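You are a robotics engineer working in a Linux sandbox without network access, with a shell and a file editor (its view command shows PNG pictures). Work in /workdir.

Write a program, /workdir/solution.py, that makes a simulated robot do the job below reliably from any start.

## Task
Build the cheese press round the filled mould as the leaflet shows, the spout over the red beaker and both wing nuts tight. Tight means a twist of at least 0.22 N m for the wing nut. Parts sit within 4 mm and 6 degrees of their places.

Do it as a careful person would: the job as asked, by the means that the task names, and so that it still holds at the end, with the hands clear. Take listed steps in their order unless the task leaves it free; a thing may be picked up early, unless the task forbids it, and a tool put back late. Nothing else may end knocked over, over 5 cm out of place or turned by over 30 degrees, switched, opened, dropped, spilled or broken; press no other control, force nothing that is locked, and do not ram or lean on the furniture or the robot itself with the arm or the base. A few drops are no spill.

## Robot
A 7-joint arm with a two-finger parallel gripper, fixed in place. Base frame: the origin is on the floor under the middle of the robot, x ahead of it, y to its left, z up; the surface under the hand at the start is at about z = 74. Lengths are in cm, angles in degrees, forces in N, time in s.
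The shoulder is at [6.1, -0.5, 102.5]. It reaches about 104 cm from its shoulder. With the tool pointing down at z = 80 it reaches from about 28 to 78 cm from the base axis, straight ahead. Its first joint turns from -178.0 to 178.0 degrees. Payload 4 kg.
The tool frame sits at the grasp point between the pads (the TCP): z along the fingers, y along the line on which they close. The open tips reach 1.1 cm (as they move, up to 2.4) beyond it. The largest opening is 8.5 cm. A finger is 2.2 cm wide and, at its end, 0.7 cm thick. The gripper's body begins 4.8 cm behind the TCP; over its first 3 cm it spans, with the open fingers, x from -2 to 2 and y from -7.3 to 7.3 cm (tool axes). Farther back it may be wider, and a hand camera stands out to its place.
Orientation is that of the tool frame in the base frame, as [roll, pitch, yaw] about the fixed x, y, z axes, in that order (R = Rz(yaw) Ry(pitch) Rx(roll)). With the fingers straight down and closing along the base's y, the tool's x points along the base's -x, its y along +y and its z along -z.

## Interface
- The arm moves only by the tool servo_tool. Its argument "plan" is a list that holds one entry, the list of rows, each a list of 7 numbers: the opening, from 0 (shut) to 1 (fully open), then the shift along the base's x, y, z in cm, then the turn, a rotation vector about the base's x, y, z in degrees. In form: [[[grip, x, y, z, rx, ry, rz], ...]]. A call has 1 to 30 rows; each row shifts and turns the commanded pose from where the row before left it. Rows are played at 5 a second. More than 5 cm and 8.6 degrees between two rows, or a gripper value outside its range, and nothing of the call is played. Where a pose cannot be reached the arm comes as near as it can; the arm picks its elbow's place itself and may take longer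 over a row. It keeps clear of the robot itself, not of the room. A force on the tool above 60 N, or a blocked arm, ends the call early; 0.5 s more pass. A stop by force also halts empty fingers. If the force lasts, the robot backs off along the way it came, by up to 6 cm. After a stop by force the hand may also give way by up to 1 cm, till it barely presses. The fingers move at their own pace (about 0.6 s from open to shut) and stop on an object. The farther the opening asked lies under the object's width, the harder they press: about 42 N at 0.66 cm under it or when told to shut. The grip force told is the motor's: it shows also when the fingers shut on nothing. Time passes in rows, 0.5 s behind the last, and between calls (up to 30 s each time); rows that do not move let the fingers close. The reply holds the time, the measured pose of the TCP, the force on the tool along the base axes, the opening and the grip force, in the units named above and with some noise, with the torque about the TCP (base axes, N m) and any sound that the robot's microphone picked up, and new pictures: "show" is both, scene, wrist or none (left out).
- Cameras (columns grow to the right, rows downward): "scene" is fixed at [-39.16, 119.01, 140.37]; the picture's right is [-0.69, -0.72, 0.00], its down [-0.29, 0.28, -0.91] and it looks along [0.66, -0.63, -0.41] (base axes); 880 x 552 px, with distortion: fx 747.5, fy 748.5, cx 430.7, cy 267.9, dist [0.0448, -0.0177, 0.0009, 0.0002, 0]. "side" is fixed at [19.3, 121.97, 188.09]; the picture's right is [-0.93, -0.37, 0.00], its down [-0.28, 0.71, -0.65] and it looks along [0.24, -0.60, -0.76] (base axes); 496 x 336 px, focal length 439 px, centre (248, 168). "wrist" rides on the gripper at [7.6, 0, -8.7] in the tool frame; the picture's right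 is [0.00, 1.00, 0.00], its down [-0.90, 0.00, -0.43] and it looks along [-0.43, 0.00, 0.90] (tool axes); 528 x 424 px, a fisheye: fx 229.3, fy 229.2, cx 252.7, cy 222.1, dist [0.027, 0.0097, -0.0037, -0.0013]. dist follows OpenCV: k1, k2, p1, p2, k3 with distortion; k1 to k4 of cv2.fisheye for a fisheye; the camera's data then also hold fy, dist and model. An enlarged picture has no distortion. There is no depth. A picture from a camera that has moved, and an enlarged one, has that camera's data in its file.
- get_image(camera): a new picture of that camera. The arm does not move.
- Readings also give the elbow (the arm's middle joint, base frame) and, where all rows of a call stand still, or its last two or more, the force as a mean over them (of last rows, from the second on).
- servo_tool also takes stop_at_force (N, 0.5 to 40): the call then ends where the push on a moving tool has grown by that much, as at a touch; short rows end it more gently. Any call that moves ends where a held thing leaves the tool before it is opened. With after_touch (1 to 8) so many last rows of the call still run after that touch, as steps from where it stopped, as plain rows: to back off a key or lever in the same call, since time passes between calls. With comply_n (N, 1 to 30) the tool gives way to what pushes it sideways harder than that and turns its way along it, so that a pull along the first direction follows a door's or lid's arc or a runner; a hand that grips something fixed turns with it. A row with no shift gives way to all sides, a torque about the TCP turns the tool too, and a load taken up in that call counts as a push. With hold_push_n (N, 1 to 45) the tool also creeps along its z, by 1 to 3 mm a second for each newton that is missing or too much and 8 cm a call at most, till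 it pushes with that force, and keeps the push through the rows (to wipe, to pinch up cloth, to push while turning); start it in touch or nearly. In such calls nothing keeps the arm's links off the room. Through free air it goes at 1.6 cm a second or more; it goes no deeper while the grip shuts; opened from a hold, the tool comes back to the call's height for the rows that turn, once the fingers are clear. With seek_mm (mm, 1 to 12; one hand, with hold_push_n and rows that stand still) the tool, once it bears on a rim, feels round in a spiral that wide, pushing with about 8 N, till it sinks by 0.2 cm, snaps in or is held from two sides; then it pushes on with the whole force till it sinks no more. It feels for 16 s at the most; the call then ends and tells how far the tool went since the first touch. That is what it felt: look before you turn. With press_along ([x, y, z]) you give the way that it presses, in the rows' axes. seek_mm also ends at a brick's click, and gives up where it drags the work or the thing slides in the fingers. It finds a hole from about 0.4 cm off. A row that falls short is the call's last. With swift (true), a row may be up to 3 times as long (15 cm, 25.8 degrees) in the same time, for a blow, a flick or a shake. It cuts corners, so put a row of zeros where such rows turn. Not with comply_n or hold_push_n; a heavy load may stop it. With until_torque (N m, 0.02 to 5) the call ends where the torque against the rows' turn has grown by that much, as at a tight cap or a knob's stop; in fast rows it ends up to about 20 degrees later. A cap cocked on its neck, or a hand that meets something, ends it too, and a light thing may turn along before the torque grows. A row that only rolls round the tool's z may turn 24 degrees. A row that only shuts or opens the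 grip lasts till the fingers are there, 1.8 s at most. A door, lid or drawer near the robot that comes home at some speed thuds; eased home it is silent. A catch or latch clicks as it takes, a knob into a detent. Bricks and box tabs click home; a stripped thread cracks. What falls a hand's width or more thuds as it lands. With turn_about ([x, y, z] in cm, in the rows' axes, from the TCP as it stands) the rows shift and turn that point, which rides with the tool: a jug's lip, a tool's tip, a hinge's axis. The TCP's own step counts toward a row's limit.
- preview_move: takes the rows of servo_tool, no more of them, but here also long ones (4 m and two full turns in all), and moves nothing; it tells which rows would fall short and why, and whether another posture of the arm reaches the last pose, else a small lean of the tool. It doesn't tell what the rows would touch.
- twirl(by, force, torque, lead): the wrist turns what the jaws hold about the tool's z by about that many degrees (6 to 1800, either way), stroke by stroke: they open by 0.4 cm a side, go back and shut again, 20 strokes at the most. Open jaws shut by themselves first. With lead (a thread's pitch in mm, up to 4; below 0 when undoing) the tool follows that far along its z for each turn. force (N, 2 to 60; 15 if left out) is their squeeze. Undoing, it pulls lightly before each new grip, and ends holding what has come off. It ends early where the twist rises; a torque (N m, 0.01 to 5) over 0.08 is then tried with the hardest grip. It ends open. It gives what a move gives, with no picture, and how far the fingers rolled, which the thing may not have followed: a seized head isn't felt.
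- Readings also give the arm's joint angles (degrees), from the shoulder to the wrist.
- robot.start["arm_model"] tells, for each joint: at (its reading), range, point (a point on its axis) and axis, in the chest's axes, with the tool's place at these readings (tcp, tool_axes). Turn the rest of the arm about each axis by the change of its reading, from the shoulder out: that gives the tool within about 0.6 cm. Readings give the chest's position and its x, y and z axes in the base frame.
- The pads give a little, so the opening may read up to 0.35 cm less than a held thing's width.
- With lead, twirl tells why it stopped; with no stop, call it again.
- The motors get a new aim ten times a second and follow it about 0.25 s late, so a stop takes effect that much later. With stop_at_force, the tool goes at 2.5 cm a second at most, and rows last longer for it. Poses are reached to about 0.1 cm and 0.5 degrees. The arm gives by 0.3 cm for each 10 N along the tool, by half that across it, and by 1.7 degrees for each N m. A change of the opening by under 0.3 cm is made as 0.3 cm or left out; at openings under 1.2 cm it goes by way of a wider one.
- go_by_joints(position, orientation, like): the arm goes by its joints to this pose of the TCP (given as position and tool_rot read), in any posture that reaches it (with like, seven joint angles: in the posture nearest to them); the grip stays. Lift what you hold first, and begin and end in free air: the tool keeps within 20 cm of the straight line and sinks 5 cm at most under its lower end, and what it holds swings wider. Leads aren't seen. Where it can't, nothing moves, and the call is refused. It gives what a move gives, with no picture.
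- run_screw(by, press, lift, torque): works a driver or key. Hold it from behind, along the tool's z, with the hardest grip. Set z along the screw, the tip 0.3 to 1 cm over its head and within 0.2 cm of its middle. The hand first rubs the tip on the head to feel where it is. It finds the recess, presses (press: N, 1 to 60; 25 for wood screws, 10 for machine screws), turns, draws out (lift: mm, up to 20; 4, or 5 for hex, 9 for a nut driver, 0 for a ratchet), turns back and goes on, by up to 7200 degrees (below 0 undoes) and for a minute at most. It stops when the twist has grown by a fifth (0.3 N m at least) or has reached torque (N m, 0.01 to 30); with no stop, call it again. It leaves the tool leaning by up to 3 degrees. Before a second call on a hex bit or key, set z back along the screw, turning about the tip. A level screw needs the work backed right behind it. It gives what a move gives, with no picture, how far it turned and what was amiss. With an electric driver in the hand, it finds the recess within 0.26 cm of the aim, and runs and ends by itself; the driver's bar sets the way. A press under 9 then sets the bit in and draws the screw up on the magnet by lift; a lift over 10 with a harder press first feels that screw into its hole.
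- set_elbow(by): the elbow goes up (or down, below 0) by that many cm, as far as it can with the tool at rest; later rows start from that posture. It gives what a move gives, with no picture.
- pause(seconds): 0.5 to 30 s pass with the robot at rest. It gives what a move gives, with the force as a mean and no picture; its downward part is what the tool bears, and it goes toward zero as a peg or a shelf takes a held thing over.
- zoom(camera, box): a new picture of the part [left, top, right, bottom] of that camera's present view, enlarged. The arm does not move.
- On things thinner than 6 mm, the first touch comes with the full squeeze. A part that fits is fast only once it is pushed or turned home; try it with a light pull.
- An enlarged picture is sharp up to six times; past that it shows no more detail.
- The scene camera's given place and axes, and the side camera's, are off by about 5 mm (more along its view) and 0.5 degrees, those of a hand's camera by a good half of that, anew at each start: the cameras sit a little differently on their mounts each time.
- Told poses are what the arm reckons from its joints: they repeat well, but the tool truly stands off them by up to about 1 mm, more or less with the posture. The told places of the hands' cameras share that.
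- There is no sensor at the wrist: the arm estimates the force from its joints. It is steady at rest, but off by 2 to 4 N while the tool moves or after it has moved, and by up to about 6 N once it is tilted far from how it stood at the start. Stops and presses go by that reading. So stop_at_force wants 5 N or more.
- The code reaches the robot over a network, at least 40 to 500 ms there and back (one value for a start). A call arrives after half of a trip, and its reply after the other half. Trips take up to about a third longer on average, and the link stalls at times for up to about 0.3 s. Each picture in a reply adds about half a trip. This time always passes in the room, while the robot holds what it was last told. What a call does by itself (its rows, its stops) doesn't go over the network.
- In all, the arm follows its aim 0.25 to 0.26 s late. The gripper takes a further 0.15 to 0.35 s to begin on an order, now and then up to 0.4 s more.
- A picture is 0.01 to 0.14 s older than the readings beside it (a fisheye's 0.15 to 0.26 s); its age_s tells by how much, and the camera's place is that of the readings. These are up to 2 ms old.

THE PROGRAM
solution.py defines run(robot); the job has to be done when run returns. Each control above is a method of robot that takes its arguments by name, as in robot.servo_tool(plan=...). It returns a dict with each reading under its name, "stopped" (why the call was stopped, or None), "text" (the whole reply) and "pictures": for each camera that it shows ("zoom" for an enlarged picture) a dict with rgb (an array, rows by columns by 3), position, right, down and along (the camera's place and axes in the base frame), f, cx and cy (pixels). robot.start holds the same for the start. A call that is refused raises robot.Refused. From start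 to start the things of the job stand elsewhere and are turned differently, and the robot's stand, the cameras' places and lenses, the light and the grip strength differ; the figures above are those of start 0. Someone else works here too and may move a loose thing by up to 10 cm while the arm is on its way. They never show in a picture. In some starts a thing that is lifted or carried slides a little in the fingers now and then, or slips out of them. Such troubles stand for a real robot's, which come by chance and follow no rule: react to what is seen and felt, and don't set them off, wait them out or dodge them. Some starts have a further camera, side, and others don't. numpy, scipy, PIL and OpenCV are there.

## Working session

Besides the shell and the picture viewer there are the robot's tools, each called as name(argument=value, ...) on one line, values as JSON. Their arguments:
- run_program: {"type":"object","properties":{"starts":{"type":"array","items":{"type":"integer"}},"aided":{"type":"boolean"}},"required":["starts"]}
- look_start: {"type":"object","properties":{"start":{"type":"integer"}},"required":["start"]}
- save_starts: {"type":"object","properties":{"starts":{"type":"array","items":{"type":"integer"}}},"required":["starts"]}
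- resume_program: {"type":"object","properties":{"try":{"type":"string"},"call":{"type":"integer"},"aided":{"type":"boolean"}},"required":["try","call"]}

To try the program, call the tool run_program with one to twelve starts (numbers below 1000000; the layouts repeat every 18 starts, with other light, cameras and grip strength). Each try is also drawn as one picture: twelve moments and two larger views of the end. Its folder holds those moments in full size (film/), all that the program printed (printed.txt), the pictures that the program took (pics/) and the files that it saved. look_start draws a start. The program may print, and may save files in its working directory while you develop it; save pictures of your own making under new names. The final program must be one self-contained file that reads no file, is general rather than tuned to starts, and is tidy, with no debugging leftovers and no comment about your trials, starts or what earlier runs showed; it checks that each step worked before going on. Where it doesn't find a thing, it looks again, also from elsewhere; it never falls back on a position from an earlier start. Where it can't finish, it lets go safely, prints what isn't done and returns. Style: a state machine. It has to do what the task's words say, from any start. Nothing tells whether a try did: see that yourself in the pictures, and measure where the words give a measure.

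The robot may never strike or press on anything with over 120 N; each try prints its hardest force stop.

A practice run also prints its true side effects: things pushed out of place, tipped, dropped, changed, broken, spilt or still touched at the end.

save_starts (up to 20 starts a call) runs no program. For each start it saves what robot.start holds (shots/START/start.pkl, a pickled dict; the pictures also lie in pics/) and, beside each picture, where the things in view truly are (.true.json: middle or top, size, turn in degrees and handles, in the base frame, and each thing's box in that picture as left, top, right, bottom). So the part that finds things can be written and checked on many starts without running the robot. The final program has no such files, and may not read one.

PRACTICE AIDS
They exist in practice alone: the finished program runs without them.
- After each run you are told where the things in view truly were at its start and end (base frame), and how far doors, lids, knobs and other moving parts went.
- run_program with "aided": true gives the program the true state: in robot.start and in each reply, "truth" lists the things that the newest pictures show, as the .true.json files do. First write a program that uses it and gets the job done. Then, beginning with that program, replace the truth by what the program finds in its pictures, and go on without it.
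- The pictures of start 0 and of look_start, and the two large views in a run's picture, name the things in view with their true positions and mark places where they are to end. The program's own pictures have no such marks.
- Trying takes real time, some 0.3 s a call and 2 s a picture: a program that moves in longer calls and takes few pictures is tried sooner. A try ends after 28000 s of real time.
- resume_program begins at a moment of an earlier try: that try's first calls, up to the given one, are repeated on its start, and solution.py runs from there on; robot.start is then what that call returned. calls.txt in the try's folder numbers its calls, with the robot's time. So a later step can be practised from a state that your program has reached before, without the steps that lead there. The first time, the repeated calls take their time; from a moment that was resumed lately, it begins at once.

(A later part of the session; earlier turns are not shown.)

run_program(starts=[91,92,93,95,97,101,94,106,108,110,117,123])

```text
start 91: the program ran to its end; ended at 955 s after 877 calls; force stops 0; side effects: none; picture: runs/031_start91/film.png
truly, at the start (base frame, cm): cheese press base middle [66.2, 19.8, 85.6], turned -86.0 degrees; whey beaker middle [75.2, 62.7, 75.8], turned 137.0 degrees; whey pan middle [72.1, 44.2, 75.1], turned -90.0 degrees; draining plate middle [54.6, 58.5, 76.1], turned 91.0 degrees; filled cheese mould middle [54.7, 41.7, 77.3], turned -3.0 degrees; cheese follower middle [77.2, -15.9, 75.8], turned 76.0 degrees; pusher block middle [45.2, 35.0, 75.7], turned -101.0 degrees; pressure bar middle [61.8, 0.5, 74.9], turned -1.0 degrees; top bar middle [70.0, -6.1, 74.8], turned 0.0 degrees; gauge rod middle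 [55.5, -13.2, 79.4], turned -59.0 degrees; spring cup middle [66.8, -16.3, 74.6], turned -57.0 degrees; press spring middle [47.1, -8.5, 75.8], turned -31.0 degrees; thick washer middle [48.1, 29.4, 74.4], turned 101.0 degrees; spring cup middle [52.8, -23.0, 74.6], turned -169.0 degrees; press spring middle [65.6, -24.6, 75.8], turned -173.0 degrees; thick washer middle [44.6, -3.8, 74.4], turned 148.0 degrees
truly, at the end (base frame, cm): cheese press base middle [66.2, 19.8, 85.6], turned -86.0 degrees; whey beaker middle [70.9, 52.6, 77.1], turned 122.0 degrees; whey pan middle [72.1, 44.2, 75.1], turned -90.0 degrees; draining plate middle [54.6, 58.5, 76.1], turned 91.0 degrees; filled cheese mould middle [54.7, 41.7, 77.3], turned -3.0 degrees; cheese follower middle [77.2, -15.9, 75.8], turned 76.0 degrees; pusher block middle [45.2, 35.0, 75.7], turned -101.0 degrees; pressure bar middle [61.8, 0.5, 74.9], turned -1.0 degrees; top bar middle [70.0, -6.1, 74.8], turned 0.0 degrees; gauge rod middle [55.5, -13.2, 79.4], turned -59.0 degrees; spring cup middle [66.8, -16.3, 74.6], turned -57.0 degrees; press spring middle [47.1, -8.5, 75.8], turned -31.0 degrees; thick washer middle [48.1, 29.4, 74.4], turned 101.0 degrees; spring cup middle [52.8, -23.0, 74.6], turned -169.0 degrees; press spring middle [65.6, -24.6, 75.8], turned -173.0 degrees; thick washer middle [44.6, -3.8, 74.4], turned 148.0 degrees
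Not done: beaker, pan, draining plate, mould, follower, pusher, pressure bar, spring cup, spring cup, spring, spring, top bar, washer, washer, wing nut, wing nut, gauge rod - the last trouble: did not find the beaker

start 92: the program ran to its end; ended at 1482 s after 869 calls; force stops 0; side effects: none; picture: runs/031_start92/film.png
truly, at the start (base frame, cm): cheese press base middle [68.6, 19.6, 85.6], turned -173.0 degrees; whey beaker middle [67.9, 67.8, 75.8], turned 55.0 degrees; whey pan middle [72.5, 50.1, 75.1], turned -64.0 degrees; draining plate middle [48.8, 64.2, 76.1], turned -135.0 degrees; filled cheese mould middle [49.9, 43.3, 77.3], turned -32.0 degrees; cheese follower middle [88.3, -12.4, 75.8], turned 0.0 degrees; pusher block middle [48.1, 6.9, 75.7], turned 90.0 degrees; pressure bar middle [59.8, 0.4, 74.9], turned 0.0 degrees; top bar middle [59.0, -5.5, 74.8], turned -1.0 degrees; gauge rod middle [58.5, -17.8, 79.4], turned -93.0 degrees; spring cup middle [72.8, -29.2, 74.6], turned 165.0 degrees; press spring middle [41.1, -5.0, 75.8], turned -86.0 degrees; thick washer middle [57.5, -11.6, 74.4], turned -42.0 degrees; spring cup middle [77.2, -12.7, 74.6], turned 158.0 degrees; press spring middle [48.3, -13.3, 75.8], turned -48.0 degrees; thick washer middle [50.2, -21.3, 74.4], turned 138.0 degrees
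truly, at the end (base frame, cm): cheese press base middle [68.7, 19.5, 85.6], turned -173.0 degrees; whey beaker middle [67.7, 27.9, 76.7], turned -58.0 degrees; whey pan middle [68.8, 17.6, 79.4], turned -173.0 degrees; draining plate middle [69.0, 15.9, 80.7], turned -173.0 degrees; filled cheese mould middle [69.0, 15.9, 82.6], turned -69.0 degrees; cheese follower middle [69.0, 15.9, 85.3], turned 52.0 degrees; pusher block middle [68.9, 15.9, 86.4], turned 4.0 degrees; pressure bar middle [69.0, 15.9, 89.0], turned 7.0 degrees; top bar middle [69.0, 15.8, 94.5], turned 7.0 degrees; gauge rod middle [69.1, 15.9, 93.0], turned -68.0 degrees; spring cup middle [79.0, 17.0, 90.4], turned 172.0 degrees; press spring middle [59.1, 14.7, 92.0], turned 34.0 degrees; thick washer middle [79.0, 17.1, 95.7], turned 37.0 degrees; spring cup middle [59.1, 14.7, 90.5], turned 179.0 degrees; press spring middle [78.9, 17.1, 91.9], turned 56.0 degrees; thick washer middle [59.2, 14.8, 95.8], turned 116.0 degrees
The press is built; the wing nuts withstood 0.49 0.42 N m.

start 93: the program ran to its end; ended at 1504 s after 868 calls; force stops 0; side effects: none; picture: runs/031_start93/film.png
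truly, at the start (base frame, cm): cheese press base middle [67.6, 20.1, 85.6], turned -95.0 degrees; whey beaker middle [80.9, 61.6, 75.8], turned 172.0 degrees; whey pan middle [76.4, 46.0, 75.1], turned -108.0 degrees; draining plate middle [52.9, 68.8, 76.1], turned 159.0 degrees; filled cheese mould middle [52.7, 46.1, 77.3], turned 45.0 degrees; cheese follower middle [89.5, -11.4, 75.8], turned 171.0 degrees; pusher block middle [48.3, 22.8, 75.7], turned -7.0 degrees; pressure bar middle [59.8, -0.5, 74.9], turned -4.0 degrees; top bar middle [63.7, -32.0, 74.8], turned 101.0 degrees; gauge rod middle [61.7, -10.7, 79.4], turned -98.0 degrees; spring cup middle [45.1, -8.2, 74.6], turned 144.0 degrees; press spring middle [55.3, -35.3, 75.8], turned -66.0 degrees; thick washer middle [46.3, -17.1, 74.4], turned -51.0 degrees; spring cup middle [53.4, -18.7, 74.6], turned -163.0 degrees; press spring middle [76.6, -8.7, 75.8], turned -125.0 degrees; thick washer middle [75.4, -20.7, 74.4], turned -97.0 degrees
truly, at the end (base frame, cm): cheese press base middle [67.7, 20.2, 85.6], turned -95.0 degrees; whey beaker middle [59.4, 20.9, 76.7], turned 84.0 degrees; whey pan middle [69.8, 20.0, 79.4], turned -94.0 degrees; draining plate middle [71.5, 20.0, 80.7], turned 85.0 degrees; filled cheese mould middle [71.6, 20.0, 82.6], turned 27.0 degrees; cheese follower middle [71.6, 20.0, 85.3], turned -150.0 degrees; pusher block middle [71.7, 20.0, 86.4], turned -84.0 degrees; pressure bar middle [71.4, 19.8, 89.0], turned 84.0 degrees; top bar middle [71.4, 19.9, 94.6], turned -95.0 degrees; gauge rod middle [71.4, 19.9, 93.0], turned -95.0 degrees; spring cup middle [70.5, 9.9, 90.5], turned 80.0 degrees; press spring middle [70.5, 10.0, 92.0], turned 32.0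 degrees; thick washer middle [70.5, 9.9, 95.8], turned 57.0 degrees; spring cup middle [72.4, 29.8, 90.4], turned -48.0 degrees; press spring middle [72.4, 29.9, 91.9], turned -53.0 degrees; thick washer middle [72.3, 29.8, 95.7], turned -28.0 degrees
The press is built; the wing nuts withstood 0.41 0.43 N m.

start 95: the program ran to its end; ended at 1399 s after 901 calls; force stops 0; side effects: none; picture: runs/031_start95/film.png
truly, at the start (base frame, cm): cheese press base middle [66.9, 16.8, 85.6], turned -178.0 degrees; whey beaker middle [75.9, 56.8, 75.8], turned 156.0 degrees; whey pan middle [64.4, 38.9, 75.1], turned -88.0 degrees; draining plate middle [58.3, 60.6, 76.1], turned -12.0 degrees; filled cheese mould middle [47.8, 42.3, 77.3], turned -89.0 degrees; cheese follower middle [81.6, -29.8, 75.8], turned -14.0 degrees; pusher block middle [47.1, 21.6, 75.7], turned -64.0 degrees; pressure bar middle [58.5, -3.1, 74.9], turned -4.0 degrees; top bar middle [59.0, -12.6, 74.8], turned -1.0 degrees; gauge rod middle [61.1, -19.2, 79.4], turned -93.0 degrees; spring cup middle [62.7, -38.0, 74.6], turned -54.0 degrees; press spring middle [78.9, -14.4, 75.8], turned -173.0 degrees; thick washer middle [41.0, -21.5, 74.4], turned 58.0 degrees; spring cup middle [61.0, -27.5, 74.6], turned 2.0 degrees; press spring middle [40.9, -39.8, 75.8], turned -102.0 degrees; thick washer middle [45.8, -18.3, 74.4], turned -86.0 degrees
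truly, at the end (base frame, cm): cheese press base middle [67.0, 16.7, 85.6], turned -178.0 degrees; whey beaker middle [66.7, 25.1, 76.7], turned -158.0 degrees; whey pan middle [67.2, 14.7, 79.4], turned -177.0 degrees; draining plate middle [67.2, 13.1, 80.8], turned 2.0 degrees; filled cheese mould middle [67.2, 13.1, 82.6], turned -116.0 degrees; cheese follower middle [67.2, 13.1, 85.3], turned 32.0 degrees; pusher block middle [67.2, 13.1, 86.4], turned -140.0 degrees; pressure bar middle [67.1, 13.0, 89.0], turned 2.0 degrees; top bar middle [67.1, 13.1, 94.6], turned 2.0 degrees; gauge rod middle [67.1, 13.0, 93.0], turned -40.0 degrees; spring cup middle [77.1, 13.3, 90.4], turned -37.0 degrees; press spring middle [77.0, 13.3, 91.9], turned -125.0 degrees; thick washer middle [77.1, 13.3, 95.7], turned -154.0 degrees; spring cup middle [57.1, 12.7, 90.5], turned 4.0 degrees; press spring middle [57.1, 12.8, 92.0], turned 28.0 degrees; thick washer middle [57.1, 12.7, 95.8], turned -141.0 degrees
The press is built; the wing nuts withstood 0.41 0.37 N m.

start 97: the program ran to its end; ended at 1502 s after 938 calls; force stops 0; side effects: none; picture: runs/031_start97/film.png
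truly, at the start (base frame, cm): cheese press base middle [62.9, 19.5, 85.6], turned -92.0 degrees; whey beaker middle [70.8, 59.9, 75.8], turned 3.0 degrees; whey pan middle [65.4, 43.8, 75.1], turned -90.0 degrees; draining plate middle [54.5, 66.6, 76.1], turned 71.0 degrees; filled cheese mould middle [47.8, 44.2, 77.3], turned 52.0 degrees; cheese follower middle [71.7, -25.1, 75.8], turned -63.0 degrees; pusher block middle [45.1, 27.9, 75.7], turned 118.0 degrees; pressure bar middle [59.9, -0.3, 74.9], turned 1.0 degrees; top bar middle [62.0, -7.7, 74.8], turned 2.0 degrees; gauge rod middle [59.3, -16.1, 79.4], turned -113.0 degrees; spring cup middle [41.4, 1.1, 74.6], turned 39.0 degrees; press spring middle [44.4, -12.9, 75.8], turned -43.0 degrees; thick washer middle [52.6, -15.9, 74.4], turned -78.0 degrees; spring cup middle [84.8, 2.9, 74.6], turned 38.0 degrees; press spring middle [50.4, -27.7, 75.8], turned -152.0 degrees; thick washer middle [39.3, -18.2, 74.4], turned 166.0 degrees
truly, at the end (base frame, cm): cheese press base middle [63.0, 19.5, 85.6], turned -92.0 degrees; whey beaker middle [54.6, 19.7, 76.7], turned -58.0 degrees; whey pan middle [64.9, 19.3, 79.4], turned -88.0 degrees; draining plate middle [66.5, 19.5, 80.7], turned -92.0 degrees; filled cheese mould middle [66.6, 19.5, 82.6], turned 37.0 degrees; cheese follower middle [66.6, 19.5, 85.3], turned -35.0 degrees; pusher block middle [66.6, 19.6, 86.4], turned 89.0 degrees; pressure bar middle [66.6, 19.3, 89.0], turned 88.0 degrees; top bar middle [66.6, 19.3, 94.6], turned 88.0 degrees; gauge rod middle [66.7, 19.4, 93.0], turned -110.0 degrees; spring cup middle [66.4, 9.4, 90.5], turned 146.0 degrees; press spring middle [66.9, 29.4, 91.9], turned 96.0 degrees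; thick washer middle [66.9, 29.4, 95.7], turned 3.0 degrees; spring cup middle [66.9, 29.4, 90.4], turned 64.0 degrees; press spring middle [66.3, 9.4, 92.0], turned -34.0 degrees; thick washer middle [66.3, 9.4, 95.8], turned 125.0 degrees
The press is built; the wing nuts withstood 0.37 0.45 N m.

start 101: the program ran to its end; ended at 1596 s after 1020 calls; force stops 0; side effects: none; picture: runs/031_start101/film.png
truly, at the start (base frame, cm): cheese press base middle [66.7, 25.0, 85.6], turned -86.0 degrees; whey beaker middle [79.8, 66.2, 75.8], turned 20.0 degrees; whey pan middle [71.3, 50.6, 75.1], turned -86.0 degrees; draining plate middle [60.1, 73.7, 76.1], turned -100.0 degrees; filled cheese mould middle [53.1, 48.3, 77.3], turned 36.0 degrees; cheese follower middle [82.7, -18.3, 75.8], turned 154.0 degrees; pusher block middle [48.2, 35.6, 75.7], turned -26.0 degrees; pressure bar middle [73.9, 5.7, 74.9], turned -1.0 degrees; top bar middle [63.0, -1.8, 74.8], turned -3.0 degrees; gauge rod middle [53.2, -9.0, 79.4], turned -100.0 degrees; spring cup middle [48.8, 12.7, 74.6], turned 80.0 degrees; press spring middle [72.5, -25.6, 75.8], turned -163.0 degrees; thick washer middle [69.2, -11.3, 74.4], turned 139.0 degrees; spring cup middle [64.3, -21.5, 74.6], turned -59.0 degrees; press spring middle [55.3, 4.8, 75.8], turned 156.0 degrees; thick washer middle [78.6, -8.0, 74.4], turned -62.0 degrees
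truly, at the end (base frame, cm): cheese press base middle [66.8, 25.1, 85.6], turned -86.0 degrees; whey beaker middle [58.5, 24.4, 76.7], turned -62.0 degrees; whey pan middle [68.8, 25.2, 79.4], turned -86.0 degrees; draining plate middle [70.6, 25.4, 80.7], turned 93.0 degrees; filled cheese mould middle [70.6, 25.5, 82.6], turned 23.0 degrees; cheese follower middle [70.6, 25.5, 85.3], turned -173.0 degrees; pusher block middle [70.7, 25.5, 86.4], turned -41.0 degrees; pressure bar middle [70.6, 25.3, 89.0], turned 94.0 degrees; top bar middle [70.6, 25.3, 94.6], turned 94.0 degrees; gauge rod middle [70.7, 25.4, 93.0], turned -26.0 degrees; spring cup middle [71.2, 15.4, 90.4], turned 162.0 degrees; press spring middle [70.0, 35.3, 92.0], turned -78.0 degrees; thick washer middle [71.3, 15.4, 95.7], turned 141.0 degrees; spring cup middle [70.0, 35.3, 90.5], turned -52.0 degrees; press spring middle [71.2, 15.4, 91.9], turned 107.0 degrees; thick washer middle [70.0, 35.3, 95.8], turned 12.0 degrees
The press is built; the wing nuts withstood 0.37 0.47 N m.

start 94: the program ran to its end; ended at 1488 s after 816 calls; force stops 0; side effects: none; picture: runs/031_start94/film.png
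truly, at the start (base frame, cm): cheese press base middle [58.7, 24.6, 85.6], turned -88.0 degrees; whey beaker middle [67.4, 71.5, 75.8], turned 54.0 degrees; whey pan middle [68.1, 53.4, 75.1], turned 132.0 degrees; draining plate middle [45.5, 69.3, 76.1], turned 40.0 degrees; filled cheese mould middle [43.1, 49.6, 77.3], turned -87.0 degrees; cheese follower middle [71.8, -17.4, 75.8], turned 171.0 degrees; pusher block middle [40.6, 24.3, 75.7], turned -121.0 degrees; pressure bar middle [56.1, 6.6, 74.9], turned 1.0 degrees; top bar middle [62.2, -1.9, 74.8], turned -4.0 degrees; gauge rod middle [53.4, -14.2, 79.4], turned -77.0 degrees; spring cup middle [38.1, -13.9, 74.6], turned 160.0 degrees; press spring middle [63.7, -8.1, 75.8], turned -50.0 degrees; thick washer middle [48.1, -26.0, 74.4], turned 155.0 degrees; spring cup middle [62.6, -29.1, 74.6], turned -167.0 degrees; press spring middle [41.2, -22.7, 75.8], turned 147.0 degrees; thick washer middle [37.2, 12.1, 74.4], turned 71.0 degrees
truly, at the end (base frame, cm): cheese press base middle [58.9, 24.6, 85.6], turned -88.0 degrees; whey beaker middle [50.4, 24.4, 76.7], turned -18.0 degrees; whey pan middle [60.8, 24.6, 79.4], turned -88.0 degrees; draining plate middle [62.5, 24.8, 80.7], turned -88.0 degrees; filled cheese mould middle [62.6, 24.8, 82.6], turned -112.0 degrees; cheese follower middle [62.5, 24.9, 85.3], turned -157.0 degrees; pusher block middle [62.5, 24.9, 86.4], turned -60.0 degrees; pressure bar middle [62.6, 24.7, 89.0], turned 92.0 degrees; top bar middle [62.5, 24.6, 94.6], turned 92.0 degrees; gauge rod middle [62.6, 24.7, 93.0], turned -41.0 degrees; spring cup middle [62.9, 14.7, 90.5], turned 108.0 degrees; press spring middle [62.2, 34.6, 91.9], turned 35.0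 degrees; thick washer middle [62.2, 34.7, 95.7], turned -83.0 degrees; spring cup middle [62.2, 34.7, 90.4], turned -145.0 degrees; press spring middle [62.8, 14.8, 92.0], turned -85.0 degrees; thick washer middle [62.9, 14.8, 95.8], turned 162.0 degrees
The press is built; the wing nuts withstood 0.36 0.57 N m.

start 106: the program ran to its end; ended at 1635 s after 766 calls; force stops 0; side effects: none; picture: runs/031_start106/film.png
truly, at the start (base frame, cm): cheese press base middle [60.7, 20.0, 85.6], turned -90.0 degrees; whey beaker middle [80.7, 14.0, 75.8], turned 154.0 degrees; whey pan middle [68.4, 43.9, 75.1], turned -96.0 degrees; draining plate middle [51.9, 68.1, 76.1], turned 179.0 degrees; filled cheese mould middle [44.9, 43.9, 77.3], turned -13.0 degrees; cheese follower middle [62.4, -28.8, 75.8], turned 30.0 degrees; pusher block middle [43.3, 20.3, 75.7], turned -54.0 degrees; pressure bar middle [57.1, 0.1, 74.9], turned -3.0 degrees; top bar middle [61.5, -6.5, 74.8], turned 0.0 degrees; gauge rod middle [48.6, -13.5, 79.4], turned -103.0 degrees; spring cup middle [73.6, -15.0, 74.6], turned -10.0 degrees; press spring middle [40.5, -3.4, 75.8], turned 43.0 degrees; thick washer middle [55.0, -16.2, 74.4], turned 164.0 degrees; spring cup middle [43.4, -26.6, 74.6], turned 167.0 degrees; press spring middle [63.4, -14.1, 75.8], turned 63.0 degrees; thick washer middle [46.3, -31.8, 74.4], turned -124.0 degrees
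truly, at the end (base frame, cm): cheese press base middle [60.9, 20.0, 85.6], turned -90.0 degrees; whey beaker middle [52.5, 19.8, 76.7], turned 124.0 degrees; whey pan middle [62.9, 20.1, 79.4], turned -89.0 degrees; draining plate middle [64.6, 20.2, 80.7], turned 89.0 degrees; filled cheese mould middle [64.6, 20.1, 82.6], turned -42.0 degrees; cheese follower middle [64.6, 20.1, 85.3], turned 46.0 degrees; pusher block middle [64.6, 20.1, 86.4], turned -148.0 degrees; pressure bar middle [64.6, 19.9, 89.0], turned 90.0 degrees; top bar middle [64.6, 20.0, 94.6], turned 90.0 degrees; gauge rod middle [64.6, 20.0, 93.0], turned -60.0 degrees; spring cup middle [64.6, 29.9, 90.5], turned 63.0 degrees; press spring middle [64.6, 10.0, 92.0], turned 153.0 degrees; thick washer middle [64.6, 10.0, 95.8], turned 174.0 degrees; spring cup middle [64.6, 10.0, 90.5], turned -72.0 degrees; press spring middle [64.5, 29.9, 92.0], turned 153.0 degrees; thick washer middle [64.6, 29.9, 95.7], turned 8.0 degrees
The press is built; the wing nuts withstood 0.49 0.49 N m.

start 108: the program ran to its end; ended at 1290 s after 1125 calls; force stops 0; side effects: none; picture: runs/031_start108/film.png
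truly, at the start (base frame, cm): cheese press base middle [60.7, 25.0, 85.6], turned -90.0 degrees; whey beaker middle [69.4, 65.6, 75.8], turned 132.0 degrees; whey pan middle [66.9, 49.0, 75.1], turned -101.0 degrees; draining plate middle [48.8, 71.6, 76.1], turned 101.0 degrees; filled cheese mould middle [47.0, 49.7, 77.3], turned -81.0 degrees; cheese follower middle [76.9, -19.0, 75.8], turned 71.0 degrees; pusher block middle [44.0, 37.8, 75.7], turned -153.0 degrees; pressure bar middle [70.8, 5.7, 74.9], turned 3.0 degrees; top bar middle [62.7, -0.7, 74.8], turned 0.0 degrees; gauge rod middle [64.2, -10.9, 79.4], turned -57.0 degrees; spring cup middle [52.1, -27.1, 74.6], turned 26.0 degrees; press spring middle [78.3, -1.4, 75.8], turned 45.0 degrees; thick washer middle [48.6, 6.5, 74.4], turned 59.0 degrees; spring cup middle [42.0, 0.5, 74.6], turned 151.0 degrees; press spring middle [54.2, -12.3, 75.8], turned 55.0 degrees; thick washer middle [41.7, 15.7, 74.4], turned 171.0 degrees
truly, at the end (base frame, cm): cheese press base middle [60.7, 25.0, 85.6], turned -90.0 degrees; whey beaker middle [52.4, 25.1, 76.7], turned 44.0 degrees; whey pan middle [62.8, 24.9, 79.4], turned -90.0 degrees; draining plate middle [64.6, 24.9, 80.8], turned 90.0 degrees; filled cheese mould middle [64.7, 25.0, 82.7], turned -109.0 degrees; cheese follower middle [64.7, 25.0, 85.4], turned 116.0 degrees; pusher block middle [64.7, 25.0, 86.5], turned -138.0 degrees; pressure bar middle [64.5, 25.0, 89.1], turned 90.0 degrees; top bar middle [61.9, 1.4, 76.0], turned 12.0 degrees; gauge rod middle [64.2, -10.9, 79.4], turned -57.0 degrees; spring cup middle [64.5, 35.0, 90.6], turned 141.0 degrees; press spring middle [64.4, 35.1, 92.1], turned 110.0 degrees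; thick washer middle [48.6, 6.5, 74.4], turned 59.0 degrees; spring cup middle [64.5, 15.1, 90.6], turned 79.0 degrees; press spring middle [64.5, 15.1, 92.1], turned 155.0 degrees; thick washer middle [41.7, 15.7, 74.4], turned 171.0 degrees
Not done: top bar, washer, washer, wing nut, wing nut, gauge rod - the last trouble: did not find the top bar

start 110: the program ran to its end; ended at 1348 s after 769 calls; force stops 0; side effects: none; picture: runs/031_start110/film.png
truly, at the start (base frame, cm): cheese press base middle [68.6, 19.6, 85.6], turned -173.0 degrees; whey beaker middle [67.9, 67.8, 75.8], turned 55.0 degrees; whey pan middle [72.5, 50.1, 75.1], turned -64.0 degrees; draining plate middle [48.8, 64.2, 76.1], turned -135.0 degrees; filled cheese mould middle [49.9, 43.3, 77.3], turned -32.0 degrees; cheese follower middle [88.3, -12.4, 75.8], turned 0.0 degrees; pusher block middle [48.1, 6.9, 75.7], turned 90.0 degrees; pressure bar middle [59.8, 0.4, 74.9], turned 0.0 degrees; top bar middle [59.0, -5.5, 74.8], turned -1.0 degrees; gauge rod middle [58.5, -17.8, 79.4], turned -93.0 degrees; spring cup middle [72.8, -29.2, 74.6], turned 165.0 degrees; press spring middle [41.1, -5.0, 75.8], turned -86.0 degrees; thick washer middle [57.5, -11.6, 74.4], turned -42.0 degrees; spring cup middle [77.2, -12.7, 74.6], turned 158.0 degrees; press spring middle [48.3, -13.3, 75.8], turned -48.0 degrees; thick washer middle [50.2, -21.3, 74.4], turned 138.0 degrees
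truly, at the end (base frame, cm): cheese press base middle [68.6, 19.5, 85.6], turned -173.0 degrees; whey beaker middle [67.7, 27.9, 76.7], turned -59.0 degrees; whey pan middle [68.7, 17.5, 79.4], turned -173.0 degrees; draining plate middle [68.8, 15.9, 80.7], turned -173.0 degrees; filled cheese mould middle [68.8, 15.9, 82.6], turned -69.0 degrees; cheese follower middle [68.9, 16.0, 85.3], turned 51.0 degrees; pusher block middle [68.9, 16.0, 86.4], turned 9.0 degrees; pressure bar middle [69.0, 15.9, 89.0], turned 7.0 degrees; top bar middle [69.0, 15.9, 94.6], turned 6.0 degrees; gauge rod middle [69.0, 15.9, 93.0], turned -69.0 degrees; spring cup middle [79.0, 17.0, 90.4], turned 172.0 degrees; press spring middle [59.1, 14.7, 92.0], turned 33.0 degrees; thick washer middle [79.0, 17.0, 95.7], turned 39.0 degrees; spring cup middle [59.1, 14.7, 90.5], turned 134.0 degrees; press spring middle [79.0, 17.1, 91.9], turned -105.0 degrees; thick washer middle [59.1, 14.8, 95.8], turned 116.0 degrees
The press is built; the wing nuts withstood 0.51 0.60 N m.

start 117: the program ran to its end; ended at 1539 s after 897 calls; force stops 0; side effects: none; picture: runs/031_start117/film.png
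truly, at the start (base frame, cm): cheese press base middle [69.0, 14.1, 85.6], turned -88.0 degrees; whey beaker middle [66.0, 63.9, 75.8], turned -77.0 degrees; whey pan middle [71.2, 43.1, 75.1], turned -88.0 degrees; draining plate middle [48.1, 53.8, 76.1], turned -122.0 degrees; filled cheese mould middle [50.4, 35.4, 77.3], turned -83.0 degrees; cheese follower middle [92.4, -22.3, 75.8], turned 104.0 degrees; pusher block middle [48.5, 4.7, 75.7], turned 150.0 degrees; pressure bar middle [61.3, -4.7, 74.9], turned 3.0 degrees; top bar middle [66.5, -11.4, 74.8], turned 1.0 degrees; gauge rod middle [68.1, -20.6, 79.4], turned -118.0 degrees; spring cup middle [74.0, -34.3, 74.6], turned -48.0 degrees; press spring middle [49.1, -18.0, 75.8], turned -18.0 degrees; thick washer middle [50.4, -12.0, 74.4], turned 97.0 degrees; spring cup middle [65.4, -29.2, 74.6], turned -23.0 degrees; press spring middle [51.4, -27.7, 75.8], turned -177.0 degrees; thick washer middle [55.7, -26.4, 74.4], turned -126.0 degrees
truly, at the end (base frame, cm): cheese press base middle [68.7, 15.1, 85.6], turned -91.0 degrees; whey beaker middle [60.3, 15.3, 76.7], turned -140.0 degrees; whey pan middle [70.7, 15.2, 79.4], turned -91.0 degrees; draining plate middle [72.5, 15.2, 80.7], turned 89.0 degrees; filled cheese mould middle [72.6, 15.3, 82.6], turned -99.0 degrees; cheese follower middle [72.7, 15.3, 85.3], turned 102.0 degrees; pusher block middle [72.6, 15.3, 86.4], turned 78.0 degrees; pressure bar middle [72.4, 15.0, 89.0], turned 88.0 degrees; top bar middle [72.4, 15.1, 94.5], turned 88.0 degrees; gauge rod middle [72.5, 15.2, 93.0], turned -89.0 degrees; spring cup middle [72.7, 25.0, 90.4], turned 12.0 degrees; press spring middle [72.2, 5.0, 92.0], turned 78.0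 degrees; thick washer middle [72.2, 5.0, 95.8], turned 43.0 degrees; spring cup middle [72.2, 5.1, 90.5], turned -37.0 degrees; press spring middle [72.7, 24.9, 91.9], turned -66.0 degrees; thick washer middle [72.7, 25.0, 95.7], turned -38.0 degrees
The press is built; the wing nuts withstood 0.44 0.56 N m.

start 123: the program ran to its end; ended at 1678 s after 855 calls; force stops 0; side effects: none; picture: runs/031_start123/film.png
truly, at the start (base frame, cm): cheese press base middle [71.2, 15.2, 85.6], turned -2.0 degrees; whey beaker middle [51.4, 47.1, 75.8], turned 43.0 degrees; whey pan middle [66.9, 41.9, 75.1], turned 93.0 degrees; draining plate middle [55.9, 64.2, 76.1], turned -78.0 degrees; filled cheese mould middle [47.3, 35.1, 77.3], turned 22.0 degrees; cheese follower middle [84.3, -16.5, 75.8], turned 23.0 degrees; pusher block middle [47.5, 21.0, 75.7], turned -92.0 degrees; pressure bar middle [55.4, -1.7, 74.9], turned -1.0 degrees; top bar middle [59.3, -10.2, 74.8], turned 2.0 degrees; gauge rod middle [65.6, -17.9, 79.4], turned -106.0 degrees; spring cup middle [72.8, -25.6, 74.6], turned -47.0 degrees; press spring middle [59.4, -35.1, 75.8], turned 26.0 degrees; thick washer middle [39.6, 7.2, 74.4], turned 105.0 degrees; spring cup middle [43.0, -20.1, 74.6], turned 160.0 degrees; press spring middle [54.2, -19.0, 75.8], turned 82.0 degrees; thick washer middle [54.1, -31.7, 74.4], turned -57.0 degrees
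truly, at the end (base frame, cm): cheese press base middle [71.2, 15.2, 85.6], turned -2.0 degrees; whey beaker middle [70.9, 6.8, 76.7], turned 52.0 degrees; whey pan middle [71.3, 17.2, 79.4], turned -2.0 degrees; draining plate middle [71.3, 18.9, 80.7], turned -2.0 degrees; filled cheese mould middle [71.3, 19.0, 82.6], turned -10.0 degrees; cheese follower middle [71.3, 18.9, 85.3], turned 65.0 degrees; pusher block middle [71.4, 18.9, 86.4], turned -172.0 degrees; pressure bar middle [71.3, 18.8, 89.0], turned -2.0 degrees; top bar middle [71.4, 18.9, 94.6], turned -2.0 degrees; gauge rod middle [71.4, 18.8, 93.0], turned -81.0 degrees; spring cup middle [61.4, 19.3, 90.4], turned -19.0 degrees; press spring middle [61.3, 19.3, 91.9], turned 103.0 degrees; thick washer middle [81.3, 18.4, 95.8], turned 19.0 degrees; spring cup middle [81.3, 18.5, 90.5], turned -36.0 degrees; press spring middle [81.3, 18.4, 92.0], turned 54.0 degrees; thick washer middle [61.4, 19.3, 95.7], turned 35.0 degrees
The press is built; the wing nuts withstood 0.43 0.43 N m.
```

```bash
cd /workdir; ls runs/031_start91/film runs/031_start91/pics | head -30; ls runs/031_start91/pics | wc -l; cat runs/031_start91/pics/$(ls runs/031_start91/pics | grep zoom.json | sed -n 50p)
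```

```text
runs/031_start91/film:
00_0s.png
01_37s.png
02_79s.png
03_115s.png
04_164s.png
05_232s.png
06_322s.png
07_442s.png
08_616s.png
09_719s.png
10_844s.png
11_955s.png

runs/031_start91/pics:
000_scene.json
000_scene.png
000_side.json
000_side.png
000_wrist.json
000_wrist.png
005_zoom.json
005_zoom.png
006_zoom.json
006_zoom.png
009_zoom.json
009_zoom.png
010_zoom.json
010_zoom.png
012_zoom.json
1316
{"position": [49.91, 39.91, 120.09], "right": [0.673, -0.7397, 0.0019], "down": [-0.7396, -0.6729, 0.0135], "along": [-0.0087, -0.0105, -0.9999], "f": 491.9, "cx": 457.9, "cy": 185.2, "age_s": 0.244}
```

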